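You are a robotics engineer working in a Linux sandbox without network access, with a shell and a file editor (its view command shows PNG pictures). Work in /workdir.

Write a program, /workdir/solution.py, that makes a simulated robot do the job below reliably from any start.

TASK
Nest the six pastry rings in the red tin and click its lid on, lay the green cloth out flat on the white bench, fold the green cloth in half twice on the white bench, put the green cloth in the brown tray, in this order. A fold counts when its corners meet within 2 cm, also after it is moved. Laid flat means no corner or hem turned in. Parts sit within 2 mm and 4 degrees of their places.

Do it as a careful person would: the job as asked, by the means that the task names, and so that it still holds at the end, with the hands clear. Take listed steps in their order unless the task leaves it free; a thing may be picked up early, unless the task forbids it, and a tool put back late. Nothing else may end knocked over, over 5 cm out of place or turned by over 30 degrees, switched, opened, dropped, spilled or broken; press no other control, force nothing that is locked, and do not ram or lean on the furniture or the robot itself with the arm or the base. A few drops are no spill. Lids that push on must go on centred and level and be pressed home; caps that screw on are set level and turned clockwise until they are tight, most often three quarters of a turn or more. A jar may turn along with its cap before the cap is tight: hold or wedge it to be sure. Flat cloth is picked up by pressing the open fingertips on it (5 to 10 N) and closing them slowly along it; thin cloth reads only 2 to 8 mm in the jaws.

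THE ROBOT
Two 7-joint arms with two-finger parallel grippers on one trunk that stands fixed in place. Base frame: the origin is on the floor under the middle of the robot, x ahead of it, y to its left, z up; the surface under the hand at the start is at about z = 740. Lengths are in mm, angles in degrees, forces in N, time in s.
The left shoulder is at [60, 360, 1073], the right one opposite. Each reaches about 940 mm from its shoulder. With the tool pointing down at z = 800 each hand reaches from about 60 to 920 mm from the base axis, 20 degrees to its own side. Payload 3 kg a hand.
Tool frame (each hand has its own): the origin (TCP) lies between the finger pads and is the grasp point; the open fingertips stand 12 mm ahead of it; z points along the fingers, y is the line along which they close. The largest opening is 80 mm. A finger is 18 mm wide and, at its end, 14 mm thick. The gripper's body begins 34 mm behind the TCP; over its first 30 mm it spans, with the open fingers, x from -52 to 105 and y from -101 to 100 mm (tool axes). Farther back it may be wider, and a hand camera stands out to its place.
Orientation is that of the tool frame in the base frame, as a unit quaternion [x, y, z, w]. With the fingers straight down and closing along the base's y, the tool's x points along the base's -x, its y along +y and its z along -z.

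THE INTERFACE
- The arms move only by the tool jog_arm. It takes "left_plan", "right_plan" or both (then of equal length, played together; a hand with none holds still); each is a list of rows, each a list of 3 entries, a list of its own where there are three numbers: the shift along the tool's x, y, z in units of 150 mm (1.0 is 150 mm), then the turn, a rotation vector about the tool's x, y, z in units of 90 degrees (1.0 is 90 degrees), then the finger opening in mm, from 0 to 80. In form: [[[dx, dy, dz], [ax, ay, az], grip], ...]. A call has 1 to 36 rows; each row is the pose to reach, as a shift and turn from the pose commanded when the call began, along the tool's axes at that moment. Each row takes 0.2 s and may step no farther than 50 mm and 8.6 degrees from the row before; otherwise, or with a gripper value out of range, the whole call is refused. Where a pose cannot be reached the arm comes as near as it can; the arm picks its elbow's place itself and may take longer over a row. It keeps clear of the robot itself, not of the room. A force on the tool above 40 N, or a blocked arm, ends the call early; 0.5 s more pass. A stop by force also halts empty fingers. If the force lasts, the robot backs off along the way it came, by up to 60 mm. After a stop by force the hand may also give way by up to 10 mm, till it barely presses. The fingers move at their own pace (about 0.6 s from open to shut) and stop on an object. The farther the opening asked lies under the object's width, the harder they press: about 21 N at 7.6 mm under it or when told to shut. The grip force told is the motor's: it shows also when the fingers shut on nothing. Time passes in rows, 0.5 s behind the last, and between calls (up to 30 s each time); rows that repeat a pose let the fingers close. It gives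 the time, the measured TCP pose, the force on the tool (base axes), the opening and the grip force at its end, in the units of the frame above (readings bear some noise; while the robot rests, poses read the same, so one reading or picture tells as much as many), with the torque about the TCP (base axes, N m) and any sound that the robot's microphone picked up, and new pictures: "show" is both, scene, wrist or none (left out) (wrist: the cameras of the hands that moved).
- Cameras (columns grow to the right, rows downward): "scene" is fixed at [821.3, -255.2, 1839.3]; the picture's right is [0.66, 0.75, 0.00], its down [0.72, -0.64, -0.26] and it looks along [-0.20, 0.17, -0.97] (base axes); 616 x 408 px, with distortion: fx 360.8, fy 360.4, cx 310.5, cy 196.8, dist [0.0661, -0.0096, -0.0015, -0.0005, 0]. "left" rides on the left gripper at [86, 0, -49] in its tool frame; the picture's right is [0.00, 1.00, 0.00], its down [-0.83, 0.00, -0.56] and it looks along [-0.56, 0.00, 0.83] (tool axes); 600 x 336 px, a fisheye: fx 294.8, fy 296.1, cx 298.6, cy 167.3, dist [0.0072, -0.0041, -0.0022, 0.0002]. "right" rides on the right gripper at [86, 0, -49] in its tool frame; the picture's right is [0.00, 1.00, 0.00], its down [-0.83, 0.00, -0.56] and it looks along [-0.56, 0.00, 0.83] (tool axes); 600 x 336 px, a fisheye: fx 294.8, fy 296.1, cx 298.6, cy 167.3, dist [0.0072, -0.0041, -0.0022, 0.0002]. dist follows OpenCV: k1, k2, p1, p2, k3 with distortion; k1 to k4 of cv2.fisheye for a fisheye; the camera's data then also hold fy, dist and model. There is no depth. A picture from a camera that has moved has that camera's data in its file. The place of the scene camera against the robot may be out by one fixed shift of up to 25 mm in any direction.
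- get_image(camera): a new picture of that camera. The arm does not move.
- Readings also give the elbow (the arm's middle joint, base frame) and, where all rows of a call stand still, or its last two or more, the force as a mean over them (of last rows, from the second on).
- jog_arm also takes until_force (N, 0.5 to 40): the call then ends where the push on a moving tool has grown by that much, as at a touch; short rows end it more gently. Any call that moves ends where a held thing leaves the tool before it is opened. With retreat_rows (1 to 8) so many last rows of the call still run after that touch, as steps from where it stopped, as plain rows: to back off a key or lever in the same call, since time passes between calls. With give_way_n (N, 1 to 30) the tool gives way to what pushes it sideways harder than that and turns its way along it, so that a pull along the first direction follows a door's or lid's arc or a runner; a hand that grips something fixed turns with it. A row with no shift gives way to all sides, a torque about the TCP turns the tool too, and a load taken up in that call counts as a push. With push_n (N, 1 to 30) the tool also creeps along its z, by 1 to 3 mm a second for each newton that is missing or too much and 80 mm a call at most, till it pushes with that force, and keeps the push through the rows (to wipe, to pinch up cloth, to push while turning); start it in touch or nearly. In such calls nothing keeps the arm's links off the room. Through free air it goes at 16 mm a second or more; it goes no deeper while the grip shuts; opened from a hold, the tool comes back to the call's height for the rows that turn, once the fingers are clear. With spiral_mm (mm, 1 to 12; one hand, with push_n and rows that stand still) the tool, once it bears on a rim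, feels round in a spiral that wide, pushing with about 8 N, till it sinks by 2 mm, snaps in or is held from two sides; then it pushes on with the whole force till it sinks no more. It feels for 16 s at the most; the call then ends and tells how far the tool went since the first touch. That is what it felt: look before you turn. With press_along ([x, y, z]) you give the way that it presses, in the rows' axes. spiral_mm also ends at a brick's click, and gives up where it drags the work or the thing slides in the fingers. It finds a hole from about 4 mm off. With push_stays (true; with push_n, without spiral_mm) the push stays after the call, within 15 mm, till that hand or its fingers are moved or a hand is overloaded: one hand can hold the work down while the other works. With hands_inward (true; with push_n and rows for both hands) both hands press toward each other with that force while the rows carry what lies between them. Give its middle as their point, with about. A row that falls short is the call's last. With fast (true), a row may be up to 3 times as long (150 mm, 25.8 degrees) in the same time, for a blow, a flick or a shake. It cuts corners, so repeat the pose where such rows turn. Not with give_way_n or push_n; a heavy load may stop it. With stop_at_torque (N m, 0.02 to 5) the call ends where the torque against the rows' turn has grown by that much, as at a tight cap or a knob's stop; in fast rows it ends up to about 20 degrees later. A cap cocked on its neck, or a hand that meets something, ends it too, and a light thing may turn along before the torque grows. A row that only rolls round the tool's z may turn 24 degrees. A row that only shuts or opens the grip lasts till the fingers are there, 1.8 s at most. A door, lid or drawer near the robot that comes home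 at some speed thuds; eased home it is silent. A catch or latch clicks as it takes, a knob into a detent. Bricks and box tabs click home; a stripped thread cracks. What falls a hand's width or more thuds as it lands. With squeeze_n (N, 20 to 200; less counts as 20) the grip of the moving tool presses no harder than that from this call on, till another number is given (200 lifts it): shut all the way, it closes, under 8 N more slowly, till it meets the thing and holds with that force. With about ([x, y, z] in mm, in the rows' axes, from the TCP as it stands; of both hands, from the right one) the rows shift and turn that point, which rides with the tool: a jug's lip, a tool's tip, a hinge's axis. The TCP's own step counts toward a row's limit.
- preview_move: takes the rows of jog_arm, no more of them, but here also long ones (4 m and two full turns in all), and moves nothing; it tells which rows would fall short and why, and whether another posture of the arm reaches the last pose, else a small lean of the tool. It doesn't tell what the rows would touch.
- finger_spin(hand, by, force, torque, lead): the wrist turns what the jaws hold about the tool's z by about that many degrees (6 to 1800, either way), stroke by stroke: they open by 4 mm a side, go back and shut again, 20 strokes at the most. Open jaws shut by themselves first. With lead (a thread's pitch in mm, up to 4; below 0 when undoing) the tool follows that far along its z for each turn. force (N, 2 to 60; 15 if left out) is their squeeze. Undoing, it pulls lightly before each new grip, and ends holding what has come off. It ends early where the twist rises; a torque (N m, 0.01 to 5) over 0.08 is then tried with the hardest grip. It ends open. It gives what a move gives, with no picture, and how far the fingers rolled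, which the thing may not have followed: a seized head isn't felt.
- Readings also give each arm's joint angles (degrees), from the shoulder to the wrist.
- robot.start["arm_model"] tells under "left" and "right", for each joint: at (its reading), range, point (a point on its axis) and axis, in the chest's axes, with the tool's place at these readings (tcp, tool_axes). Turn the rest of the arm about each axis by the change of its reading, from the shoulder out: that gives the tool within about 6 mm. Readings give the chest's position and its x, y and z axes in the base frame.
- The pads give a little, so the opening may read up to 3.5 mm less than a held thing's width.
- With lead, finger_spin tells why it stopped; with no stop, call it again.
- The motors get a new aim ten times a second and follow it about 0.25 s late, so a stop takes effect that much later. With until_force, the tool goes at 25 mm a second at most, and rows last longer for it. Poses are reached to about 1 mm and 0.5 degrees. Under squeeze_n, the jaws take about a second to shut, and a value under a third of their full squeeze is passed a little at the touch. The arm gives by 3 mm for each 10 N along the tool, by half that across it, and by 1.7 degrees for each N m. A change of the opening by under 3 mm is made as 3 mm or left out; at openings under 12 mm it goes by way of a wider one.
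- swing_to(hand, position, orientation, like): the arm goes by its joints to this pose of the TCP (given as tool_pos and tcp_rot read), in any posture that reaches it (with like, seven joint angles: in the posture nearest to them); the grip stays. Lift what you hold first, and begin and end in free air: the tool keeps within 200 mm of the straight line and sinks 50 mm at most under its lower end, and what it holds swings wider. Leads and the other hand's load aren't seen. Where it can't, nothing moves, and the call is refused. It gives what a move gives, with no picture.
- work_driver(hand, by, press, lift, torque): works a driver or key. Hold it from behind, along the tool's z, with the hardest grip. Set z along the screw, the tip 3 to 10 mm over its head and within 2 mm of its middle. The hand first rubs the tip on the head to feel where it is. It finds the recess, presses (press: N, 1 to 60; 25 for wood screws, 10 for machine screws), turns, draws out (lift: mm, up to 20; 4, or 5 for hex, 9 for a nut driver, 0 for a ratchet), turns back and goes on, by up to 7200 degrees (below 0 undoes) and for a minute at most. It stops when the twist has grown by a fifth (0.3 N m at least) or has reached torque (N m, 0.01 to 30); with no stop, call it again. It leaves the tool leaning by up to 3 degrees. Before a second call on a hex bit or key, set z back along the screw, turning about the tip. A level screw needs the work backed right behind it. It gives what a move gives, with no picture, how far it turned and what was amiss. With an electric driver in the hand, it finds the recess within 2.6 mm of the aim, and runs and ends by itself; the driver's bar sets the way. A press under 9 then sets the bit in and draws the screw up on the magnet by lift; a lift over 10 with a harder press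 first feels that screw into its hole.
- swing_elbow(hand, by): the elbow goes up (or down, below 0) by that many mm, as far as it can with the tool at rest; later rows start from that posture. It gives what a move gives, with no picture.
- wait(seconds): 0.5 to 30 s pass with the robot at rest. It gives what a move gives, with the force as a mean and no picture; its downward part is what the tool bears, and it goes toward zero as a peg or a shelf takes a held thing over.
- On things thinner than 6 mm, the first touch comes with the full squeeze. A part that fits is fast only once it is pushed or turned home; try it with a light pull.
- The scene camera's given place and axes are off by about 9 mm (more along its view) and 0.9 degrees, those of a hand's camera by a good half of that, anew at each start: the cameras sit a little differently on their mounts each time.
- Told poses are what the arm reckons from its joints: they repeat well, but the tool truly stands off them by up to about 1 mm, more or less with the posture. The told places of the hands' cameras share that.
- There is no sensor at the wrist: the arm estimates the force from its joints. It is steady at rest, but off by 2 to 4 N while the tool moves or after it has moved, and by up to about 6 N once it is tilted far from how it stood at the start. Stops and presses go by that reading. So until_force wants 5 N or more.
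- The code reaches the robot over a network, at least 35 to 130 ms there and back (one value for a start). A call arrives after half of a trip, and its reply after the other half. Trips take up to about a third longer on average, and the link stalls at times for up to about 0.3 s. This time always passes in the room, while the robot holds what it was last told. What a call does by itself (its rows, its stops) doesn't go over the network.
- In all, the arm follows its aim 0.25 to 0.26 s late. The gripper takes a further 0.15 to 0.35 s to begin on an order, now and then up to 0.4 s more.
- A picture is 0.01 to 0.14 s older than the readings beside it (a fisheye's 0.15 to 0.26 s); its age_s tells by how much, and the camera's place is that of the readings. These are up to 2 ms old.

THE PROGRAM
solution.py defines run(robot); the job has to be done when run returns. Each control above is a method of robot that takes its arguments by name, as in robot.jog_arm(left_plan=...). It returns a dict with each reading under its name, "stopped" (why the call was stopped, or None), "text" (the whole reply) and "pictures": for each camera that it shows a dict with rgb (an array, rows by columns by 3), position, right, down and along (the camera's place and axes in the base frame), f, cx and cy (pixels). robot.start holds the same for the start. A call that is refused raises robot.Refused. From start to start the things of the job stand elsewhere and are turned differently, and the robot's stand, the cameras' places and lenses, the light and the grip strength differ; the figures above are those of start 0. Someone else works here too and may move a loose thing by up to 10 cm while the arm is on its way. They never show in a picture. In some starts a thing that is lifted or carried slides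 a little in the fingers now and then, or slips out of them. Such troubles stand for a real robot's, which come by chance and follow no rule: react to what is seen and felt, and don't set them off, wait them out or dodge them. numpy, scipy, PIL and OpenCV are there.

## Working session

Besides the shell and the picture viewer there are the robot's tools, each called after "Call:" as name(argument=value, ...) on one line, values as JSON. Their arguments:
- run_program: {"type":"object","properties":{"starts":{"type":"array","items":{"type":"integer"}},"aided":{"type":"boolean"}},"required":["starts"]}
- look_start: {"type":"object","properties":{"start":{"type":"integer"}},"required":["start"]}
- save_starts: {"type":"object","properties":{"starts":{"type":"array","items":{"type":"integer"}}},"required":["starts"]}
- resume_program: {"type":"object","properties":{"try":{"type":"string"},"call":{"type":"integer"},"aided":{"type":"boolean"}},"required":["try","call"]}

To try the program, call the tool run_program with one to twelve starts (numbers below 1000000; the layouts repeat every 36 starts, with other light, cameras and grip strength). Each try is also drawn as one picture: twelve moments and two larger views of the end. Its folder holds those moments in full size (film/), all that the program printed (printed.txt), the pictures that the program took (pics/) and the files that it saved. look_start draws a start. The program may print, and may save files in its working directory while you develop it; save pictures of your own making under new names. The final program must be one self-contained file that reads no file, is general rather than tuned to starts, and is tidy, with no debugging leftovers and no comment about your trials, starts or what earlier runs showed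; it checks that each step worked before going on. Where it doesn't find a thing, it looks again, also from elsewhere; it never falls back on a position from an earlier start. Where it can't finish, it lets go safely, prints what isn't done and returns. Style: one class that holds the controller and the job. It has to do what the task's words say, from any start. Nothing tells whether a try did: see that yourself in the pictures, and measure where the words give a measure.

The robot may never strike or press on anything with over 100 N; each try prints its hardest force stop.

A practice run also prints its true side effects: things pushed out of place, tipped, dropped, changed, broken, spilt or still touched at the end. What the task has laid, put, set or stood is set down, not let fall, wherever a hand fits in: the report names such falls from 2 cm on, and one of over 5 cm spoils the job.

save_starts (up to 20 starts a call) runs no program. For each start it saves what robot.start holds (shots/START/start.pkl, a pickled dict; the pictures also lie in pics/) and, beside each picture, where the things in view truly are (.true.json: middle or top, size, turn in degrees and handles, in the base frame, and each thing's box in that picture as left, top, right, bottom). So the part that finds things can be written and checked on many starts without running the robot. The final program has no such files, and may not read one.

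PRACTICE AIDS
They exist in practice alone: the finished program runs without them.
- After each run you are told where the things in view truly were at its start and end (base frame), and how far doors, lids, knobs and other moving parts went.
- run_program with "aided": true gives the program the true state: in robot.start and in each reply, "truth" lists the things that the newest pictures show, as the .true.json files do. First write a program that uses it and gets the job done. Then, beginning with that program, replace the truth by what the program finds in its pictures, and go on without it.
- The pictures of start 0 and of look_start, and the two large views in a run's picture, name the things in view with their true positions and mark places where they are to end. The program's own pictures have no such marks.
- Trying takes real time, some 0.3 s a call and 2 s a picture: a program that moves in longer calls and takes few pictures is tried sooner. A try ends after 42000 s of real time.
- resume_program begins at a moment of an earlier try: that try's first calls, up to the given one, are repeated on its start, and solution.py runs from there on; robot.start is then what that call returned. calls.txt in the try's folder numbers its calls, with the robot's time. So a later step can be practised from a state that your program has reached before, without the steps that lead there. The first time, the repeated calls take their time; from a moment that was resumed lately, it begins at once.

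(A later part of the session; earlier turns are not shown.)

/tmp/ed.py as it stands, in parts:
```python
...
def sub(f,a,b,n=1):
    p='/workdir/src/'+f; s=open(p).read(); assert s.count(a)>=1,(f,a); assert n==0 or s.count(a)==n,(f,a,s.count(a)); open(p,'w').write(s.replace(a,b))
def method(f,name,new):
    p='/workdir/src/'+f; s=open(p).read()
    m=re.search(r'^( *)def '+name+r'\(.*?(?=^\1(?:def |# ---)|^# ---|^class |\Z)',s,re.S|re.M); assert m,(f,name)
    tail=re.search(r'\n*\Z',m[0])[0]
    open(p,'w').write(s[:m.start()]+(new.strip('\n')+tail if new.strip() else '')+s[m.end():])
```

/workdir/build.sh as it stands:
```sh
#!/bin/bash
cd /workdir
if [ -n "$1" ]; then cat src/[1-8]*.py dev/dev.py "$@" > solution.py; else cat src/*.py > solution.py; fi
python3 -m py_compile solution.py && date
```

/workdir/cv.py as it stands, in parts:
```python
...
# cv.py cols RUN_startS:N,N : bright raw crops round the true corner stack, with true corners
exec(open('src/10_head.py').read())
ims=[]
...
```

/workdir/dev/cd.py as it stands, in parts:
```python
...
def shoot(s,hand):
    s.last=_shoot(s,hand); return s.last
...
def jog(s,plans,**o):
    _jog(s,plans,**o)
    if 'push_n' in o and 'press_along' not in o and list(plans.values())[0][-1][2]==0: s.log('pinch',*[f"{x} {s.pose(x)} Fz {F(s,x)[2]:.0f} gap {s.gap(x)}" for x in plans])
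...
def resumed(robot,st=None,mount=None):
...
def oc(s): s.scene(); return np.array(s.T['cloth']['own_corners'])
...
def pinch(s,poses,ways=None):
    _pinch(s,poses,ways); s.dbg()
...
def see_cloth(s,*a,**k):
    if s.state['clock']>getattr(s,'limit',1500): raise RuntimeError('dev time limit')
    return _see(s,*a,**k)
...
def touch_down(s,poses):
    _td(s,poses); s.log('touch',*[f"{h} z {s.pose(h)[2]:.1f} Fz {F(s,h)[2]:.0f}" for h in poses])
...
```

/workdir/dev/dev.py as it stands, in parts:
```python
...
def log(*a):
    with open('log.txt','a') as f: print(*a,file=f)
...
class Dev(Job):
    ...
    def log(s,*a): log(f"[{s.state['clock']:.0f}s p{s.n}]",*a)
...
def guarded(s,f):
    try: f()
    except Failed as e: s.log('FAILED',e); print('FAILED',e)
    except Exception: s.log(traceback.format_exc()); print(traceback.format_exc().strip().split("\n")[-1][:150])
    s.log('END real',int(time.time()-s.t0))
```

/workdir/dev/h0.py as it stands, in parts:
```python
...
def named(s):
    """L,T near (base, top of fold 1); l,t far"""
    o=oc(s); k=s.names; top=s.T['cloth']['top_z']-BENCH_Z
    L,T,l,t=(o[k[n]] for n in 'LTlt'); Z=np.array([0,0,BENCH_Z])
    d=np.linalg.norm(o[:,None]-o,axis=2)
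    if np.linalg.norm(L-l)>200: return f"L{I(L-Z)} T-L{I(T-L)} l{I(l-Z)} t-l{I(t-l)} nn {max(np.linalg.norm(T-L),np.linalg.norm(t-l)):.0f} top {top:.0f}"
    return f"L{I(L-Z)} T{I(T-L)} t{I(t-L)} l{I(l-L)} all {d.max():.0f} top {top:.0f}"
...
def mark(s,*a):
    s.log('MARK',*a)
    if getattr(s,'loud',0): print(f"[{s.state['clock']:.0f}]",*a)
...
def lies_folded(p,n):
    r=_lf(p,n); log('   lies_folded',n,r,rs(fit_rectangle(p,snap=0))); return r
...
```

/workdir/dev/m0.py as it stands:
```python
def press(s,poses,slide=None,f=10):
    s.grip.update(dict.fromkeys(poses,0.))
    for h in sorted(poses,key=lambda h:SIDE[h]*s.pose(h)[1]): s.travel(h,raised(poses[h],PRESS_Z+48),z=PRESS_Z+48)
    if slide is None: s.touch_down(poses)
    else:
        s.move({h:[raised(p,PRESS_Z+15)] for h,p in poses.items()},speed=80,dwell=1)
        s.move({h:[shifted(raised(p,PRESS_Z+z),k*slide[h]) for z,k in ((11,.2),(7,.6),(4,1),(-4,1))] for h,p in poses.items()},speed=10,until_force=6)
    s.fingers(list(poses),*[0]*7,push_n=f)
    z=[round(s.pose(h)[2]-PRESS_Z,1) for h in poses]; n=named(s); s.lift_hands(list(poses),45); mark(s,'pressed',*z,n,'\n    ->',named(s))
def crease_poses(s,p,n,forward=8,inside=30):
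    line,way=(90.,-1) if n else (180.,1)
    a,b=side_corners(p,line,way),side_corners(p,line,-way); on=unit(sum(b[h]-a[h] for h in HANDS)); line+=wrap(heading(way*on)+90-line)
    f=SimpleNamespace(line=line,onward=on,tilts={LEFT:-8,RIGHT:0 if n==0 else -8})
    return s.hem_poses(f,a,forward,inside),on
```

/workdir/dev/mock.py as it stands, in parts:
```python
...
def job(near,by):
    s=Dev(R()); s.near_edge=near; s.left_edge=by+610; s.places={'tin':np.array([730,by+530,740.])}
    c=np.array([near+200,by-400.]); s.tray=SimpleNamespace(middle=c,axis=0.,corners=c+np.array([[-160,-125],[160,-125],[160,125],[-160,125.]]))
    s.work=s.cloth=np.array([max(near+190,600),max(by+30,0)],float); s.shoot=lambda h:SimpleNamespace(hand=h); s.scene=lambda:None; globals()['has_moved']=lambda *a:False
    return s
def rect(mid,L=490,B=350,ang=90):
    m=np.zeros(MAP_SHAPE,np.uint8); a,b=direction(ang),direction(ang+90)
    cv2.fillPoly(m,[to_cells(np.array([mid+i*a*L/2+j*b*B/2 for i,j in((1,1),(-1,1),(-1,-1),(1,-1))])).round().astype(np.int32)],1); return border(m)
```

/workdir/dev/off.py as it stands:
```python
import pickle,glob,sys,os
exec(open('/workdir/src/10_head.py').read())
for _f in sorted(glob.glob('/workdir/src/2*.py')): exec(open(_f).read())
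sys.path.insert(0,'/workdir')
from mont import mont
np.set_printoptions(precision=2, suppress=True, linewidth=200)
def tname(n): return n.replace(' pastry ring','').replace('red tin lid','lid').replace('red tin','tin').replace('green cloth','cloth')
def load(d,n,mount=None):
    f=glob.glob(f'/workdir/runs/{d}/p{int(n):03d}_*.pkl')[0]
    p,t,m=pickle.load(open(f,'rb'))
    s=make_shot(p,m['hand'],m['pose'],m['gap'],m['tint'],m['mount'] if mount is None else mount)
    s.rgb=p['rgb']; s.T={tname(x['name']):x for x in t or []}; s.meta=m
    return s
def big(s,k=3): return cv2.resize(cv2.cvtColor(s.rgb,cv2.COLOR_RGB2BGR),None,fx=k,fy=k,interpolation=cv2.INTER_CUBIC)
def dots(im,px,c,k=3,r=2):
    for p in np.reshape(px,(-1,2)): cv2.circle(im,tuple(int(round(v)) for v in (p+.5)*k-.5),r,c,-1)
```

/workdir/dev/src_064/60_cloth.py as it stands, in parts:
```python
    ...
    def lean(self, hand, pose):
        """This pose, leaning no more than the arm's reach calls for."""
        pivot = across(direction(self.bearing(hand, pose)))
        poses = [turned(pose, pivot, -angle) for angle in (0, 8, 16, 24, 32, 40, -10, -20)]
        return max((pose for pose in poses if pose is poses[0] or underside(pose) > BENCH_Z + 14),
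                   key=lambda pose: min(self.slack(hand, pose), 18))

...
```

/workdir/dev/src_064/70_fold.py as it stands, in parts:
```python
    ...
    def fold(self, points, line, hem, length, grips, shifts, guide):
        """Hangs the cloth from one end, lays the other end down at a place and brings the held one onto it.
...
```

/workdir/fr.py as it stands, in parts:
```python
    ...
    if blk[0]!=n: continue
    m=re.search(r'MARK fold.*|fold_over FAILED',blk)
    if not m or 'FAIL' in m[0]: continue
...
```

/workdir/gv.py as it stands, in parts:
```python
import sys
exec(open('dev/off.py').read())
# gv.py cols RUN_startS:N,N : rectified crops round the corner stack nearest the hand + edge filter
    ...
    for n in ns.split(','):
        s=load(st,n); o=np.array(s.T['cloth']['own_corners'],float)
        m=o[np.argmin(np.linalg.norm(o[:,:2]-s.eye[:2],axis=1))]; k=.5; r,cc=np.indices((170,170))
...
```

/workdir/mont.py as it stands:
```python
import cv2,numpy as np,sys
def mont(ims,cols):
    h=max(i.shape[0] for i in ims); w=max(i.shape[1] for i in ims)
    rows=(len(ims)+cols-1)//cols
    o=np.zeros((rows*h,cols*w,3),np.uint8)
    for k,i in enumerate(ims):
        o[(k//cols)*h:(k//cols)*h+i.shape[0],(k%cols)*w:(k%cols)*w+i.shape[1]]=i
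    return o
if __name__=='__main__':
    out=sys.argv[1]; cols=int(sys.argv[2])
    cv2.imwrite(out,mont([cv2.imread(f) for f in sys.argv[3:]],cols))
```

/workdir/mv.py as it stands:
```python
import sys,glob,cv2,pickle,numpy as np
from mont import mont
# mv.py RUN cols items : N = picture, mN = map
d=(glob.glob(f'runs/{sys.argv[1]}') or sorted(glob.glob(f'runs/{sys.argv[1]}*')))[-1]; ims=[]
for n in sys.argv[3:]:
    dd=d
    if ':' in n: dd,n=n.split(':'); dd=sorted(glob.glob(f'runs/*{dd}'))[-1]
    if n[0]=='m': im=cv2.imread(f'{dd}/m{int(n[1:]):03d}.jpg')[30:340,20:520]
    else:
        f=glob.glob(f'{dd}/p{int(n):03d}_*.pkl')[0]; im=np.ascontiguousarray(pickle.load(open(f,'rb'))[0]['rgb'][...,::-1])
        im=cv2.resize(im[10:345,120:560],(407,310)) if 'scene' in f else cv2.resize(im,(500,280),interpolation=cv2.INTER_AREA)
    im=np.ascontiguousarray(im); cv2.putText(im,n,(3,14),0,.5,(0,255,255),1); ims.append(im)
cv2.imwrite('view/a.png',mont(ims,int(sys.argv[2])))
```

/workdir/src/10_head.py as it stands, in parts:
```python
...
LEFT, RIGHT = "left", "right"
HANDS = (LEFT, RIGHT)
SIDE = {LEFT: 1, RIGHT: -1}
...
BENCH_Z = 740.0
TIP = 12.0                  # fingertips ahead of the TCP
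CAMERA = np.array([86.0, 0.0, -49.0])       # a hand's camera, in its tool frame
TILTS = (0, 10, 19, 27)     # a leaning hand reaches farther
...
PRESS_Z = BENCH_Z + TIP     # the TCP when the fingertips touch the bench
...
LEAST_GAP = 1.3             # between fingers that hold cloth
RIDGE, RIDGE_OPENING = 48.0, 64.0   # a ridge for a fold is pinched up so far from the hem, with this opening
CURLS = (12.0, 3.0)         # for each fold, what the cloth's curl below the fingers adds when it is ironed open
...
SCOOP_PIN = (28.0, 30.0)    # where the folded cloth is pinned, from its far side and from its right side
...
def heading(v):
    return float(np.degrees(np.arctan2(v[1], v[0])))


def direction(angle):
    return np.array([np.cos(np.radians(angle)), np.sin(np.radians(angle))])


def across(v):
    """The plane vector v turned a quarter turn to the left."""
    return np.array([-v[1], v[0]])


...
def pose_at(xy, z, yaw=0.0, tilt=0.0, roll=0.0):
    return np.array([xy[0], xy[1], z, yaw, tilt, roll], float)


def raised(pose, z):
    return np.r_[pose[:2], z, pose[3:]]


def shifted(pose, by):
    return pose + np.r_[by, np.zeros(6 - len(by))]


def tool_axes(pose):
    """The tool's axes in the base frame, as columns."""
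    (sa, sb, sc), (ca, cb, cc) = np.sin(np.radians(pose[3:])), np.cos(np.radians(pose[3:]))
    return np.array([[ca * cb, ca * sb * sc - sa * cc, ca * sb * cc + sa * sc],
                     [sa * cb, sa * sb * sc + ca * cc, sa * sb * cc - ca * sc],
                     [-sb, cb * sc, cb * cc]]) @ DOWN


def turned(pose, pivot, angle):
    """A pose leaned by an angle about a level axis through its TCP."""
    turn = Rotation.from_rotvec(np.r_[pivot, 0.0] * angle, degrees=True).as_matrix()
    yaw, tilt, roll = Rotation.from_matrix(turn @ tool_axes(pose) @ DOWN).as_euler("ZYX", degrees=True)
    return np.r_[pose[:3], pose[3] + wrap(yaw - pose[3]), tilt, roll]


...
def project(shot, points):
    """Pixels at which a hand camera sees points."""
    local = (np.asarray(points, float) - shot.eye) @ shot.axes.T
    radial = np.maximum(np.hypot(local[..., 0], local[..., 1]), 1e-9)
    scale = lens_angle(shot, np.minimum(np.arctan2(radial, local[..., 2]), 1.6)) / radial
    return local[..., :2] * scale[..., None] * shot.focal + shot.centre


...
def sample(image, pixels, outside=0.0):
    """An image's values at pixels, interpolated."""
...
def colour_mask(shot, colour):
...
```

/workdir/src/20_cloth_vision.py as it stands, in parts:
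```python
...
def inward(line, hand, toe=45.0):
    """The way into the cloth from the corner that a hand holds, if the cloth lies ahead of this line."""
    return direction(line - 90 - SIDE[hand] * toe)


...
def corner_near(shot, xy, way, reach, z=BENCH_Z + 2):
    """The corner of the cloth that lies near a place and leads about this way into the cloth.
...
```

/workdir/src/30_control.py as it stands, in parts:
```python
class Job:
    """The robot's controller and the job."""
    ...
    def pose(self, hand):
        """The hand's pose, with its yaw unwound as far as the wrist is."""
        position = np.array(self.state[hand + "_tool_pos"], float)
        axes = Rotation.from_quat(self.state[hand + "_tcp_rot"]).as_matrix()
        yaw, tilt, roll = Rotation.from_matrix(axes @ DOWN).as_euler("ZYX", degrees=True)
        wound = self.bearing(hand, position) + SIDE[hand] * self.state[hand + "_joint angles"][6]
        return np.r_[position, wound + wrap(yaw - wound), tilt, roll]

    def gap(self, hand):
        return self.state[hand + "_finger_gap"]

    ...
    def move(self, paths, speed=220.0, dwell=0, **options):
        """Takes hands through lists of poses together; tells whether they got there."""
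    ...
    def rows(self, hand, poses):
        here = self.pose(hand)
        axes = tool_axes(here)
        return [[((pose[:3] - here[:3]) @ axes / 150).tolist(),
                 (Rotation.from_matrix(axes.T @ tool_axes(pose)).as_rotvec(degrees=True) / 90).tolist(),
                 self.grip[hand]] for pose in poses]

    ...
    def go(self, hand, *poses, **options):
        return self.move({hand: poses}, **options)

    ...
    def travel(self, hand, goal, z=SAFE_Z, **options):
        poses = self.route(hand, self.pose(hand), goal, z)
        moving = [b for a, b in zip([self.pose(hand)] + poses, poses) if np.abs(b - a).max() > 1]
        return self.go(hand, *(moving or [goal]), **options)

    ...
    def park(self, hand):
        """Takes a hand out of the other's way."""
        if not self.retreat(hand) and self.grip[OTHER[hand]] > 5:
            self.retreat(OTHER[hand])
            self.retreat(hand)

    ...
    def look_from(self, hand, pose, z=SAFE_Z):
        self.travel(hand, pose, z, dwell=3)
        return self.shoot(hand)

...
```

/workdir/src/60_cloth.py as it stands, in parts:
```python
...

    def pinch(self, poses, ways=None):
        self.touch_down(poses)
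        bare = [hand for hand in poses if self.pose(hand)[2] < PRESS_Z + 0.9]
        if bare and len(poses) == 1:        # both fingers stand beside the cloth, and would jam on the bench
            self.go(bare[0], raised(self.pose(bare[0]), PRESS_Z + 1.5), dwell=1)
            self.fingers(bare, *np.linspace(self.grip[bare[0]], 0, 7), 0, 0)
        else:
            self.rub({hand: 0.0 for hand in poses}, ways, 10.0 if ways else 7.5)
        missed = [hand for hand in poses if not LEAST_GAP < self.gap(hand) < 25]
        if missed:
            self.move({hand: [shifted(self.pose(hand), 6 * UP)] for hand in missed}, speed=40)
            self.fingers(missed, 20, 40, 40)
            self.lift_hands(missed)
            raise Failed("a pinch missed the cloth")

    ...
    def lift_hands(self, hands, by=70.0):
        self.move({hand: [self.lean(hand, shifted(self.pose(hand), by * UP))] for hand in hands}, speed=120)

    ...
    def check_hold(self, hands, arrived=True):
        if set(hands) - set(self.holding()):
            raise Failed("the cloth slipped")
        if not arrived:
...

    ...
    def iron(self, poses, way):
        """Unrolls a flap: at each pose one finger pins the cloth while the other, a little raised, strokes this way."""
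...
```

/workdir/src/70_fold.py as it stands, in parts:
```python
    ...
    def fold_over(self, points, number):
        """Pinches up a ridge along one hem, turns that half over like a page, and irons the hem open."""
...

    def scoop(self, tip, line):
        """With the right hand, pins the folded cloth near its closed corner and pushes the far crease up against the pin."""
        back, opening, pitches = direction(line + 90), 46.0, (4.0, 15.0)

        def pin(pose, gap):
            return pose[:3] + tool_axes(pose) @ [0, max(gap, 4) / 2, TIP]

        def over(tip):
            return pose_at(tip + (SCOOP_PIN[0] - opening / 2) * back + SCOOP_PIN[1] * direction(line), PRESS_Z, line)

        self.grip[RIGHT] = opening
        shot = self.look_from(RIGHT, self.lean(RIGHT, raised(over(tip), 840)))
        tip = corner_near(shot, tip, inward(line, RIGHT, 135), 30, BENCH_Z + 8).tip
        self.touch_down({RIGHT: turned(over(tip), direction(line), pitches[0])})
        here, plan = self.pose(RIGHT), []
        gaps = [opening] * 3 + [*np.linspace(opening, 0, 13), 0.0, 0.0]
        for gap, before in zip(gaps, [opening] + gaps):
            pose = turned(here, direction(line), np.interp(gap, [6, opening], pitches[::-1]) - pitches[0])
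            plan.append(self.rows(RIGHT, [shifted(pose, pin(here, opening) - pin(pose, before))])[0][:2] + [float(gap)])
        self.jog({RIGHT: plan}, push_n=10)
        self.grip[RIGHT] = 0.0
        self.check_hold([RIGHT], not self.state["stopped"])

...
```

```bash
cd /workdir; cut -c1-170 runs/108_start27/log.txt | grep -v "own\|mid \[" ; grep -h "lies_folded 1" runs/10[3-7]*/log.txt | cut -c1-150; python3 mv.py 106_start27 2 20 21 19 25
```

```text
[796s p3] MARK L[407,95,4] T-L[2,-11,0] l[763,90,1] t-l[-9,-2,7] nn 12 top 16
[798s p4] cloth_outline area 89 (400,-150 a89 b4) (762,-155 a86 b5) (761,88 a91 b4) (408,95 a96 b2)
[812s p4] touch left z 756.9 Fz -0 right z 755.3 Fz 1
[814s p4] pinch left [ 431.1 -143.1  756.4   -0.6   -8.3   -0.1] Fz 11 gap 0.0 right [ 733.5 -146.1  754.4  179.1    0.3   -0.2] Fz 11 gap 0.0
[816s p6] MARK pressed 4.4 2.4 L[406,93,4] T-L[2,-11,0] l[763,90,1] t-l[-9,-2,7] nn 12 top 16 
    -> L[406,93,4] T-L[2,-11,0] l[763,90,1] t-l[-9,-2,7] nn 12 top 16
[824s p7] pinch left [ 431.3 -132.3  756.4   -1.    -8.3   -0. ] Fz 10 gap 0.0 right [ 733.2 -143.9  754.8  179.1    0.2   -0.5] Fz 11 gap 0.0
[825s p9] MARK pressed 4.4 2.8 L[406,93,4] T-L[2,-11,0] l[763,90,1] t-l[-9,-2,7] nn 12 top 16 
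    -> L[406,93,4] T-L[2,-11,0] l[763,90,1] t-l[-9,-2,7] nn 12 top 16
[838s p10] cloth_outline area 88 (402,-153 a86 b3) (766,-159 a86 b5) (761,88 a93 b3) (407,93 a96 b1)
[838s p10] END real 155
   lies_folded 1 True mid [584.9  83. ] ax 6 L [357.9 347. ] B [241.4 244. ] rough 5 blunt 7
   lies_folded 1 True mid [637.1   9.3] ax 5 L [357.1 344. ] B [244.1 245. ] rough 4 blunt 6
   lies_folded 1 True mid [575.4  70. ] ax -4 L [356.6 353.3] B [239.9 245. ] rough 7 blunt 7
   lies_folded 1 True mid [546.1  56.7] ax -2 L [353.2 354.2] B [239.1 240.9] rough 6 blunt 6
   lies_folded 1 True mid [618.   79.6] ax 5 L [357.5 352.6] B [240.4 244.4] rough 3 blunt 4
   lies_folded 1 False mid [602.5  44.3] ax 7 L [260.9 312.8] B [251.5 245.4] rough 8 blunt 7
   lies_folded 1 True mid [575.1  67.3] ax 1 L [355.1 358.8] B [247.6 241.8] rough 4 blunt 7
   lies_folded 1 False mid [589.7  64.8] ax 8 L [347.  332.3] B [250.6 249. ] rough 16 blunt 23
   lies_folded 1 True mid [600.8  64.1] ax 2 L [360.1 350.9] B [242.6 238.3] rough 7 blunt 5
   lies_folded 1 True mid [572.7  -8.5] ax -1 L [359.1 366. ] B [250.2 245.9] rough 10 blunt 11
   lies_folded 1 True mid [566.  -14.7] ax -1 L [356.9 369.9] B [251.  249.2] rough 14 blunt 17
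   lies_folded 1 True mid [583.  -32.6] ax -2 L [360.1 357.9] B [247.1 246.1] rough 3 blunt 5
   lies_folded 1 True mid [668.9 -77.8] ax 2 L [355.3 358.2] B [247.2 245.9] rough 6 blunt 6
   lies_folded 1 True mid [570.2 -43.6] ax 1 L [356.  356.1] B [247.7 246.1] rough 5 blunt 5
   lies_folded 1 False mid [572.3  53.2] ax -8 L [358.3 357.1] B [250.1 260.9] rough 5 blunt 7
   lies_folded 1 True mid [594.9 -37.7] ax -3 L [358.9 358.3] B [247.6 251. ] rough 4 blunt 6
   lies_folded 1 True mid [588.7 -37. ] ax 0 L [359.1 363.5] B [241.7 243.5] rough 10 blunt 14
   lies_folded 1 True mid [618.9 -20.8] ax 1 L [356.7 352.6] B [245.2 246.6] rough 4 blunt 6
   lies_folded 1 True mid [586.4 -45.4] ax -3 L [356.9 351.7] B [247.2 246.3] rough 4 blunt 8
   lies_folded 1 True mid [576.9 -28.1] ax 2 L [358.  353.3] B [247.4 243.7] rough 6 blunt 7
   lies_folded 1 False mid [625.6 -58.4] ax 1 L [354.2 356.4] B [244.4 260.3] rough 5 blunt 8
```

View /workdir/view/a.png

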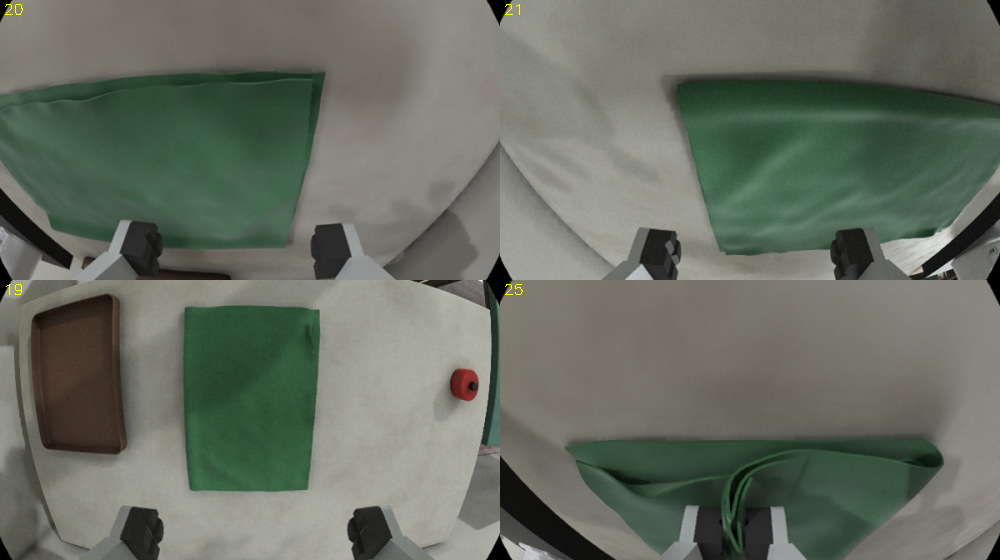

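```bash
cd /workdir && cat >> dev/m0.py <<'E'
def fold1_state(robot):
    s=resumed(robot,27); s.loud=1; s.limit=9999; s.names=dict(T=1,L=2,t=0,l=3); return s
def above(s,poses):
    s.grip.update(dict.fromkeys(poses,0.))
    for h in sorted(poses,key=lambda h:SIDE[h]*s.pose(h)[1]): s.travel(h,raised(poses[h],PRESS_Z+48),z=PRESS_Z+48)
E
cat > dev/m1.py <<'E'
def run(robot):
    s=fold1_state(robot)
    def f():
        p=s.see_cloth(); above(s,crease_poses(s,p,0,14)[0]); s.shoot(LEFT)
        for fw in (14,85,155):
            poses,on=crease_poses(s,p,0,fw); Job.iron(s,poses,on); s.shoot(LEFT); mark(s,fw,named(s))
    guarded(s,f)
E
./build.sh dev/cd.py dev/h0.py dev/m0.py dev/m1.py
```

```text
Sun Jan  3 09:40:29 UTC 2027
```

Call:
resume_program(try="106_start27", call=434, aided=true)

```text
start 27: the program ran to its end; ended at 859 s after 30 calls; force stops 0; side effects: none; picture: runs/109_start27/film.png
truly, at the start (base frame, mm): red tin middle [520.0, 266.0, 750.0], turned -20.0 degrees; purple pastry ring middle [623.0, 287.0, 755.0], turned 5.0 degrees; green pastry ring middle [376.0, 263.0, 755.0], turned -68.0 degrees; yellow pastry ring middle [446.0, 399.0, 755.0], turned -130.0 degrees; orange pastry ring middle [666.0, 416.0, 755.0], turned 42.0 degrees; pink pastry ring middle [537.0, 479.0, 755.0], turned 57.0 degrees; teal pastry ring middle [602.0, 146.0, 755.0], turned 48.0 degrees; red tin lid middle [747.0, 204.0, 764.0], turned -171.0 degrees; green cloth middle [585.0, -75.0, 760.0], its own corners [[497.0, 20.0, 741.0], [618.0, -23.0, 741.0], [642.0, -65.0, 760.0], [501.0, -171.0, 742.0]], 22% lying open; white bench top [660.0, -10.0, 740.0], turned -90.0 degrees; shift tray top [520.0, -410.0, 744.0], turned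 -90.0 degrees; brown tray middle [520.0, -410.0, 755.0], turned -90.0 degrees
truly, at the end (base frame, mm): red tin middle [523.0, 465.0, 750.0], turned -26.0 degrees; red tin lid middle [523.0, 465.0, 774.0], turned -176.0 degrees; green cloth middle [568.0, -8.0, 742.0], its own corners [[713.0, 141.0, 746.0], [373.0, 70.0, 746.0], [374.0, 76.0, 744.0], [722.0, 144.0, 741.0]], 51% lying open; white bench top [660.0, -10.0, 740.0], turned -90.0 degrees; shift tray top [520.0, -410.0, 744.0], turned -90.0 degrees
[821] 14 L[372,83,5] T-L[3,-10,-1] l[721,145,1] t-l[-8,-4,6] nn 11 top 16
[839] 85 L[371,78,5] T-L[3,-5,1] l[720,145,1] t-l[-8,-4,6] nn 11 top 16
[859] 155 L[374,76,4] T-L[-1,-6,2] l[722,144,1] t-l[-9,-3,5] nn 11 top 12
```

```bash
cd /workdir; grep "PROFILE" runs/106_start27/log.txt | cut -c1-150; tail -30 runs/109_start27/calls.txt | tr '\n' ';'; grep "touch\|!" runs/109_start27/log.txt | cut -c1-200; python3 mv.py 106_start27 3 $(grep PROFILE runs/106_start27/log.txt | awk '{print $5}')
```

```text
[836s p29] PROFILE released 28 L[406,91,4] T[0,-11,0] t[92,3,6] l[107,1,4] all 108 top 29
[857s p33] PROFILE ironed 32 L[406,90,3] T[-4,-13,1] t[17,7,-1] l[21,2,18] all 34 top 24
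[879s p37] PROFILE ironed 36 L[409,89,3] T[-5,-13,0] t[16,7,-1] l[17,5,12] all 31 top 25
435 796.4 s get_image;436 797.8 s jog_arm;437 797.9 s get_image;438 803.4 s jog_arm;439 807.1 s jog_arm;440 807.2 s get_image;441 808.5 s jog_arm;442 809.7 s jog_arm;443 811.3 s jog_arm;444 813.2 s jog_arm;445 819.8 s jog_arm;446 820.8 s jog_arm;447 821.0 s get_image;448 821.1 s get_image;449 822.6 s jog_arm;450 823.8 s jog_arm;451 825.3 s jog_arm;452 827.2 s jog_arm;453 838.0 s jog_arm;454 839.2 s jog_arm;455 839.3 s get_image;456 839.5 s get_image;457 841.7 s jog_arm;458 842.9 s jog_arm;459 844.4 s jog_arm;460 846.3 s jog_arm;461 857.2 s jog_arm;462 859.0 s jog_arm;463 859.1 s get_image;464 859.2 s get_image;[813s p3] touch left z 757.0 Fz 2 right z 755.9 Fz 1
[827s p5] touch left z 756.8 Fz 2 right z 756.2 Fz 1
[846s p7] touch left z 756.7 Fz 1 right z 755.9 Fz 2
```

View /workdir/view/a.png

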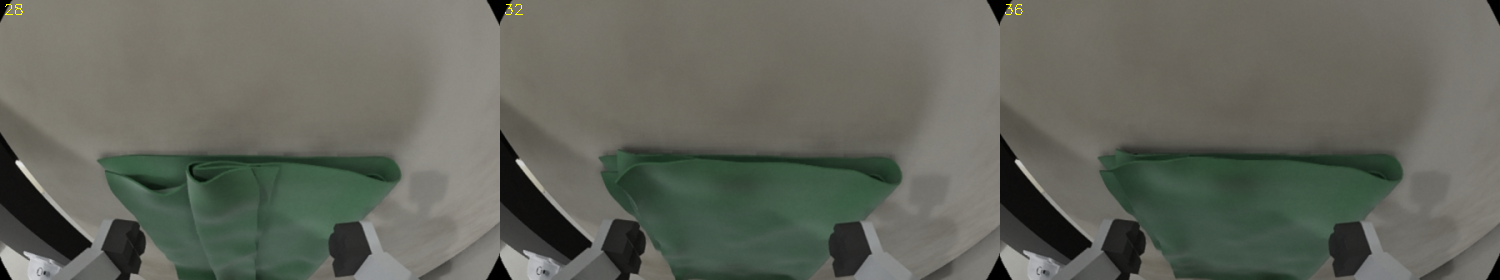

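```bash
cd /workdir && for d in runs/107_* runs/106_start27; do awk -v d=${d: -3} '/plan 1/{f=1;printf "\n%s:",d} /plan 0/{f=0} f&&/touch left.*right/{printf " (%.1f %.1f)",$6-752,$11-752} f&&/ironed L/{printf " %s",$4} f&&/pinch left.*right/{n=split($0,a,"gap "); printf " g%s/%s",substr(a[2],1,4),a[3]} f&&/ ! /{printf " !"} /MARK fold2/{f=0}' $d/log.txt; done; echo; python3 mv.py 107_start79 3 96 98 99
```

```text
106: (5.1 4.1) g4.3 /11.5 (7.4 6.4) L[484,40,9] (7.7 6.9) L[486,43,5]
t76: (4.2 4.1) g4.4 /4.1 (7.2 6.5) L[386,74,4] (6.7 5.4) L[387,75,4]
t78: (3.7 5.4) g3.6 /4.0 (6.2 8.0) L[422,203,2] (4.9 6.0) L[424,203,1]
t79: (4.7 4.6) g4.8 /3.8 (5.7 6.4) L[420,123,8] (5.1 3.1) L[413,31,-683]
t90: (4.2 4.1) g3.7 /3.4 (6.5 5.5) L[428,88,3] (6.4 5.4) L[431,87,3]
t90: (4.4 4.1) g4.3 /4.0 (6.7 5.7) L[449,103,4] (6.6 6.2) L[449,100,3]
t92: (2.3 3.8) g4.3 /4.2 (6.1 6.0) L[404,91,1] (4.9 5.2) L[383,86,1]
t92: (6.1 5.0) g10.7/11.0 (7.7 5.6) L[403,87,1] (7.5 5.6) L[406,87,1]
t95: (4.4 4.5) g3.9 /3.9 (5.6 6.5) L[479,90,6] (5.5 5.3) L[464,97,7]
t27: (5.5 4.8) g8.8 /9.7 (7.5 6.0) L[406,90,3] (7.3 5.9) L[409,89,3]
```

```bash
cd /workdir && cat > /tmp/t.py <<'E'
exec(open('dev/off.py').read())
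import re
def fine(s,xy,way,z):
    st=np.arange(-30,30,.5); hems=np.array([direction(heading(way)+t) for t in (-45,45)])
    g=xy+st[:,None,None]*hems[0]+st[:,None]*hems[1]; px=project(s,np.dstack([g,np.full(g.shape[:2],z)]))
    m=(sample(colour_mask(s,'cloth')*s.visible,px)>.5).astype(np.uint8); m=cv2.morphologyEx(m,cv2.MORPH_OPEN,np.ones((3,3),np.uint8))>0
    d=g[m]@way; return g[m][d<d.min()+.8].mean(axis=0)
R={}
for d in sorted(glob.glob('runs/10[4-7]_*')):
  for blk in open(d+'/log.txt').read().split('] plan ')[1:]:
    if blk[0]!='0': continue
    m=re.search(r'MARK fold.*|fold_over FAILED',blk)
    if not m or 'FAIL' in m[0]: continue
    ps=re.findall(r'corner p(\d+) (\w+)',blk[:m.end()])
    for i,(n,h) in enumerate(ps):
        s=load(d[5:],n); way=inward(180,h,45 if i<2 else 135); o=np.array(s.T['cloth']['own_corners'],float); c=o[np.argmin(o[:,:2]@way+(o[:,2]>765)*300)]
        try: k=corner_near(s,c[:2],way,25,c[2]+.5).tip
        except Failed: k=np.full(2,np.nan)
        sg=np.sign(way); R.setdefault(i//2,[]).append(np.r_[(k-c[:2])*sg,(fine(s,c[:2],way,c[2]+.5)-c[:2])*sg,c[2]-740])
for k,v in R.items():
    v=np.array(v); print(k,np.nanmean(v,0),np.nanstd(v,0),np.isnan(v[:,0]).sum())
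for k in (0,2): print(str(np.round(R[k]).astype(int).tolist()).replace(' ',''))
E
python3 /tmp/t.py
```

```text
0 [-0.15  0.34  0.46  0.84  6.54] [3.73 2.42 1.99 1.94 4.7 ] 0
1 [1.76 0.73 2.03 0.86 6.  ] [4.22 7.34 2.28 5.05 4.63] 0
2 [0.9  0.84 1.2  0.55 5.92] [4.39 7.11 2.06 4.41 4.6 ] 0
3 [0.59 1.24 0.98 0.71 5.88] [5.65 8.35 2.79 4.88 4.59] 0
[[1,3,1,2,10],[1,-2,2,0,3],[2,3,0,2,10],[1,-2,2,1,3],[2,3,0,2,10],[1,-2,2,0,3],[1,1,0,2,1],[-3,1,-2,1,16],[2,-2,2,1,1],[0,2,1,1,2],[-13,-1,-7,-6,13],[-1,0,0,0,8],[-7,2,-3,0,10],[0,0,0,1,3],[1,3,1,2,15],[0,1,1,2,5],[3,-1,2,2,1],[2,-3,2,1,6],[-1,3,2,5,5],[-4,0,0,2,15],[1,2,1,1,6],[2,2,2,1,6],[7,-7,3,-2,1],[0,1,1,1,4]]
[[0,6,1,0,6],[2,-1,2,1,4],[-1,7,0,2,7],[1,-1,2,1,4],[0,6,1,1,6],[0,0,1,1,4],[-8,4,-2,2,9],[0,-1,1,2,7],[-2,3,0,2,14],[2,3,1,3,8],[6,-5,1,-1,1],[-2,6,-1,4,12],[-5,11,-3,5,11],[5,-2,3,1,2],[-4,2,0,2,7],[6,-3,4,-2,2],[-2,3,1,2,6],[7,-3,4,-1,1],[7,-4,3,0,1],[3,-16,4,-17,1],[6,-4,4,-2,1],[9,-16,3,-5,1],[-4,13,-2,8,8],[-3,11,1,5,19]]
```

```bash
cd /workdir && cp -r src dev/src_107 && cat > /tmp/e.py <<'E'
exec(open('/workdir/dev/ed.py').read())
method('60_cloth.py','rub','''
    def rub(self, openings, pins=None, rock=0.0):
        """Presses the fingertips on the cloth and takes them slowly along it to these openings.

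        Given a level direction for each hand, the finger on that side stays where it is and pins
        the cloth, and the hand rocks on it by an angle, which raises the other finger.
        """
        def plan(hand):
            here, now, way = self.pose(hand), min(self.gap(hand), 80), pins[hand] if pins else np.zeros(2)
            side = np.sign(way @ tool_axes(here)[:2, 1])

            def pin(pose, gap):
                return pose[:3] + tool_axes(pose) @ [0, side * (max(gap, 4) + FINGER) / 2, TIP]

            shares = np.r_[0, 0, 0, np.linspace(0, 1, count), 1, 1]
            gaps = now + shares * (openings[hand] - now)
            poses = [turned(here, across(way), rock * share) for share in shares]
            poses = [shifted(pose, pin(here, now) - pin(pose, gap)) for pose, gap in zip(poses, np.r_[now, gaps])]
            gaps[:4] = self.grip[hand]
            return [row[:2] + [float(gap)] for row, gap in zip(self.rows(hand, poses), gaps)]

        count = 2 + int(max(abs(self.gap(hand) - openings[hand]) for hand in openings) / (4 if pins else 9))
        for push in ({"push_n": 10.0 if pins else 7.5}, {}, {}):    # fingers that jam go on without the push
            self.jog({hand: plan(hand) for hand in openings}, **push)
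            if not self.state["stopped"]:
                break
            self.grip.update({hand: min(self.gap(hand), 80) for hand in openings})
            rock = 0.0
        self.grip.update(openings)
''')
sub('60_cloth.py',"self.rub({hand: 0.0 for hand in poses}, ways, 10.0 if ways else 7.5)","self.rub(dict.fromkeys(poses, 0.0), pins)")
sub('60_cloth.py',"def pinch(self, poses, ways=None):","def pinch(self, poses, pins=None):")
method('60_cloth.py','iron','''
    def iron(self, poses, way, pitches=RISING):
        """At each pose one finger pins the cloth, while the other, raised by these pitches, strokes this way."""
        poses = {hand: turned(pose, across(way), -pitches[0]) for hand, pose in poses.items()}
        self.grip.update(dict.fromkeys(poses, 0.0))
        self.move({hand: [raised(pose, PRESS_Z + 48)] for hand, pose in poses.items()}, speed=150, dwell=2)
        self.touch_down(poses)
        self.rub(dict.fromkeys(poses, 80.0), dict.fromkeys(poses, -way), pitches[1] - pitches[0])
        self.lift_hands(poses, 40)
''')
method('70_fold.py','scoop','''
    def scoop(self, tip, line):
        """With the right hand, pins the folded cloth near its closed corner and pushes the far crease up against the pin."""
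        back, opening = direction(line + 90), 46.0

        def over(tip):
            return pose_at(tip + (SCOOP_PIN[0] - opening / 2) * back + SCOOP_PIN[1] * direction(line), PRESS_Z, line)

        self.grip[RIGHT] = opening
        shot = self.look_from(RIGHT, self.lean(RIGHT, raised(over(tip), 840)))
        tip = corner_near(shot, tip, inward(line, RIGHT, 135), 30, BENCH_Z + 8).tip
        self.touch_down({RIGHT: turned(over(tip), across(back), -4)})
        self.rub({RIGHT: 0.0}, {RIGHT: back}, -12)
        self.check_hold([RIGHT], not self.state["stopped"])
''')
sub('10_head.py',"CAMERA =","FINGER = 14.0               # the thickness of a fingertip\nCAMERA =")
sub('10_head.py',"HEM_Y =","LEVEL, RISING = (9.0, 4.5), (7.0, 11.0)     # a hand's first and last pitch as it smooths cloth, or opens a flap\nHEM_Y =")
sub('10_head.py',"RIDGE, RIDGE_OPENING = 48.0, 64.0","RIDGE, RIDGE_OPENING = 52.5, 74.0")
E
python3 /tmp/e.py
cat >> dev/m0.py <<'E'
def profile(s,tag,dx=85):
    o=oc(s); L=o[s.names['L']]; s.grip[LEFT]=80.
    p=pose_at(L[:2]+[dx,8],800,-90,-10); n=s.look_from(LEFT,p,z=815).n
    s.go(LEFT,raised(s.pose(LEFT),820)); mark(s,'PROFILE',tag,n,named(s))
E
cat > dev/m1.py <<'E'
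def run(robot):
    s=fold1_state(robot)
    def f():
        o=oc(s); p=s.see_cloth(); above(s,crease_poses(s,p,0,18)[0])
        for fw in (18,88,158):
            poses,on=crease_poses(s,p,0,fw); Job.iron(s,poses,on,LEVEL); mark(s,fw,named(s))
        p=s.see_cloth(); lies_folded(p,1)
        s.iron=lambda *a:None
        s.fold_over(p,1); s.log('RELEASED')
    guarded(s,f)
E
./build.sh dev/cd.py dev/h0.py dev/m0.py dev/m1.py
cat > /tmp/m6.py <<'E'
exec(open('/workdir/dev/mock.py').read())
s=job(320,-10)
for h in HANDS: s.park(h)
p=rect(np.array([583,-32.]),246,356,90); poses,on=crease_poses(s,p,0,18); above(s,poses)
j=s.robot.jog_arm
def jj(**k):
    r=j(**k); s.state=r; print([np.round(s.pose(h),1).tolist() for h in HANDS],s.gap(LEFT),len(k['left_plan'])); return r
s.robot.jog_arm=jj
Job.iron(s,poses,on,LEVEL); Job.iron(s,poses,on,RISING); print(s.robot.bad[:3])
E
python3 /tmp/m6.py
```

```text
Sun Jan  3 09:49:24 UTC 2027
[[435.1, -138.9, 800.0, -1.3, -7.9, 9.1], [732.9, -138.9, 800.0, 180.0, 0.0, -9.0]] 2.4 4
[[435.1, -138.9, 786.0, -1.3, -7.9, 9.1], [732.9, -138.9, 786.0, 180.0, 0.0, -9.0]] 2.4 3
[[435.1, -138.9, 764.0, -1.3, -7.9, 9.1], [732.9, -138.9, 764.0, 180.0, 0.0, -9.0]] 2.4 1
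[[435.1, -138.9, 748.0, -1.3, -7.9, 9.1], [732.9, -138.9, 748.0, 180.0, 0.0, -9.0]] 2.4 8
[[435.1, -100.0, 750.4, -0.6, -8.0, 4.5], [732.9, -100.0, 750.4, 180.0, 0.0, -4.5]] 80.0 26
[[435.1, -100.0, 790.4, -0.6, -8.0, 4.5], [732.9, -100.0, 790.4, 180.0, 0.0, -4.5]] 80.0 2
[[435.1, -138.9, 800.0, -1.0, -7.9, 7.1], [732.9, -138.9, 800.0, 180.0, 0.0, -7.0]] 2.4 4
[[435.1, -138.9, 786.0, -1.0, -7.9, 7.1], [732.9, -138.9, 786.0, 180.0, 0.0, -7.0]] 2.4 3
[[435.1, -138.9, 764.0, -1.0, -7.9, 7.1], [732.9, -138.9, 764.0, 180.0, 0.0, -7.0]] 2.4 1
[[435.1, -138.9, 748.0, -1.0, -7.9, 7.1], [732.9, -138.9, 748.0, 180.0, 0.0, -7.0]] 2.4 8
[[435.1, -102.5, 755.7, -1.5, -7.9, 11.1], [732.9, -102.5, 755.7, 180.0, 0.0, -11.0]] 80.0 26
[[435.1, -102.5, 795.7, -1.5, -7.9, 11.1], [732.9, -102.5, 795.7, 180.0, 0.0, -11.0]] 80.0 2
[]
```

```bash
cd /workdir && cat > dev/m1.py <<'E'
def run(robot):
    s=fold1_state(robot)
    def f():
        o=oc(s); p=s.see_cloth(); above(s,crease_poses(s,p,0,18)[0])
        for fw in (18,88,158):
            poses,on=crease_poses(s,p,0,fw); Job.iron(s,poses,on,LEVEL); mark(s,fw,named(s))
        p=s.see_cloth(); lies_folded(p,1); calls=[]
        s.iron=lambda *a:calls.append(a)
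        s.fold_over(p,1); poses,on=calls[0]; s.log('RELEASED',poses,on)
        for d,k in ((0,RISING),(45,LEVEL),(-22,LEVEL),(48,LEVEL)):
            Job.iron(s,{h:shifted(q,d*on) for h,q in poses.items()},on,k); mark(s,d,named(s))
            if d in (45,48): profile(s,d)
    guarded(s,f)
E
./build.sh dev/cd.py dev/h0.py dev/m0.py dev/m1.py
```

```text
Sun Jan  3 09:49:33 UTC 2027
```

Call:
resume_program(try="106_start27", call=434, aided=true)

```text
start 27: the program ran to its end; ended at 960 s after 89 calls; force stops 0; side effects: none; picture: runs/110_start27/film.png
truly, at the start (base frame, mm): red tin middle [520.0, 266.0, 750.0], turned -20.0 degrees; purple pastry ring middle [623.0, 287.0, 755.0], turned 5.0 degrees; green pastry ring middle [376.0, 263.0, 755.0], turned -68.0 degrees; yellow pastry ring middle [446.0, 399.0, 755.0], turned -130.0 degrees; orange pastry ring middle [666.0, 416.0, 755.0], turned 42.0 degrees; pink pastry ring middle [537.0, 479.0, 755.0], turned 57.0 degrees; teal pastry ring middle [602.0, 146.0, 755.0], turned 48.0 degrees; red tin lid middle [747.0, 204.0, 764.0], turned -171.0 degrees; green cloth middle [585.0, -75.0, 760.0], its own corners [[497.0, 20.0, 741.0], [618.0, -23.0, 741.0], [642.0, -65.0, 760.0], [501.0, -171.0, 742.0]], 22% lying open; white bench top [660.0, -10.0, 740.0], turned -90.0 degrees; shift tray top [520.0, -410.0, 744.0], turned -90.0 degrees; brown tray middle [520.0, -410.0, 755.0], turned -90.0 degrees
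truly, at the end (base frame, mm): red tin middle [523.0, 465.0, 750.0], turned -26.0 degrees; red tin lid middle [523.0, 465.0, 774.0], turned -176.0 degrees; green cloth middle [504.0, -49.0, 744.0], its own corners [[423.0, 76.0, 741.0], [416.0, 55.0, 741.0], [420.0, 67.0, 742.0], [434.0, 77.0, 759.0]], 27% lying open; white bench top [660.0, -10.0, 740.0], turned -90.0 degrees; shift tray top [520.0, -410.0, 744.0], turned -90.0 degrees; brown tray middle [520.0, -410.0, 755.0], turned -90.0 degrees
[822] 18 L[406,86,4] T-L[2,-11,0] l[764,83,1] t-l[-9,-2,6] nn 11 top 16
[835] 88 L[407,78,5] T-L[0,-12,-2] l[764,77,1] t-l[-9,-2,6] nn 12 top 15
[848] 158 L[410,74,5] T-L[-3,-12,-3] l[764,74,1] t-l[-9,-2,5] nn 13 top 14
[900] fold2 L[398,72,5] T[-3,-12,-3] t[98,8,4] l[119,2,4] all 123 top 30
[913] 0 L[405,72,5] T[-5,-12,-4] t[3,10,0] l[77,-9,24] all 87 top 32
[926] 45 L[409,71,2] T[-5,-12,-1] t[3,9,-1] l[14,9,18] all 34 top 20
[930] PROFILE 45 19 L[409,71,2] T[-5,-12,-1] t[3,9,-1] l[14,9,18] all 34 top 20
[943] -22 L[416,68,2] T[-4,-13,-1] t[3,9,-1] l[14,9,18] all 34 top 22
[956] 48 L[420,67,2] T[-4,-12,-1] t[3,9,-1] l[14,10,17] all 34 top 21
[960] PROFILE 48 24 L[420,67,2] T[-4,-12,-1] t[3,9,-1] l[14,10,17] all 34 top 21
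```

```bash
cd /workdir; grep "ends\|pinch\|corner p" runs/110_start27/log.txt | cut -c1-190; tail -42 runs/110_start27/calls.txt | awk '{printf "%s:%s%s ",$1,$2,substr($4,1,1)}'; cat >> dev/m0.py <<'E'
def unset(s,opening,by,inside=22):
    o=oc(s); l=o[s.names['l']]; s.grip[LEFT]=opening
    p=pose_at(l[:2]+[50,-inside],PRESS_Z,-90,-8); s.travel(LEFT,raised(p,PRESS_Z+48),z=PRESS_Z+48); s.touch_down({LEFT:p})
    pins={LEFT:direction(0)}; s.rub({LEFT:opening-by},pins); n=s.shoot(LEFT).n; g=s.gap(LEFT); s.rub({LEFT:opening},pins); s.lift_hands([LEFT],45)
    mark(s,'unset',opening,by,n,g,named(s))
E
cat > dev/m1.py <<'E'
def run(robot):
    s=fold1_state(robot)
    def f():
        unset(s,78.,14); unset(s,53.,7); unset(s,53.,16); profile(s,'end')
    guarded(s,f)
E
./build.sh dev/cd.py dev/h0.py dev/m0.py dev/m1.py
```

```text
   corner p8 left [764.9  72.9] moved [3.2 0.8] true-seen [-0.9  1.1] z741 a91 sq [ 0.3 -0.2]
   corner p9 right [ 766.2 -176.4] moved [ 0.8 -4. ] true-seen [-11.2 248.4] z746 a89 sq [-1.5 -0.7]
[868s p10]   ends [765.2  72.7] [ 764.6 -177.1] gaps 73.7 73.9 L[410,74,5] T-L[-3,-12,-3] l[764,74,1] t-l[-9,-2,5] nn 13 top 14
[880s p10] pinch left [679.9  49.7 756.9 -90.4  -7.7   0.4] Fz 10 gap 5.1 right [ 679.8 -153.5  755.9   89.5   -8.    -0.5] Fz 10 gap 7.3
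   corner p11 left [402.   71.5] moved [-5.9 -2.6] true-seen [-3.  -1.5] z745 a112 sq [-7.   5.7]
[883s p12]   ends [395.1  77.2] [ 391.3 -166.8] gaps 4.6 4.4 L[399,70,5] T[-2,-12,-3] t[135,6,29] l[148,6,6] all 151 top 66
   corner p13 left [401.4  72.8] moved [ 6.3 -4.4] true-seen [-2.4 -1.8] z745 a110 sq [-7.1  4.4]
[886s p14]   ends [394.2  77.2] [ 390.4 -166.8] gaps 4.6 4.4 L[399,71,5] T[-2,-12,-3] t[91,6,14] l[114,6,4] all 118 top 51
482:887.2j 483:898.6j 484:899.9j 485:900.0g 486:901.5j 487:902.7j 488:904.2j 489:905.8j 490:911.8j 491:913.0j 492:913.1g 493:914.8j 494:916.0j 495:917.6j 496:919.1j 497:925.2j 498:926.2j 499:926.3g 500:926.5g 501:928.5j 502:928.6g 503:929.5j 504:929.6g 505:931.5j 506:932.7j 507:934.2j 508:935.8j 509:941.9j 510:942.9j 511:943.0g 512:944.9j 513:946.1j 514:947.7j 515:949.2j 516:955.3j 517:956.3j 518:956.4g 519:956.6g 520:958.6j 521:958.7g 522:959.6j 523:959.7g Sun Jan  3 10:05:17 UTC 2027
```

```bash
cd /workdir && cat > hv.py <<'E'
import sys
exec(open('dev/off.py').read())
# hv.py cols RUN_startS:N,N : bright crops of what is in the jaws
ims=[]
for it in sys.argv[2:]:
    st,ns=it.split(':')
    for n in ns.split(','):
        s=load(st,n); im=s.rgb[150:336,60:540,::-1].astype(np.float32); m=colour_mask(s,'cloth')[150:336,60:540]>.5
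        im=np.ascontiguousarray(np.clip(im*130/np.median(im[m][:,1]),0,255).astype(np.uint8))
        for q in project(s,np.array(s.T['cloth']['own_corners'],float)): cv2.circle(im,(int(q[0]-60),int(q[1]-150)),2,(0,0,255),-1)
        cv2.putText(im,f"{st[:3]}_{st[-2:]}:{n}",(3,14),0,.5,(255,0,0),1); ims.append(im)
cv2.imwrite('view/a.png',mont(ims,int(sys.argv[1])))
E
python3 hv.py 3 110_start27:13 107_start76:110 107_start90:134 107_start92:100 107_start95:107 107_start79:96
```

```text
(no output)
```

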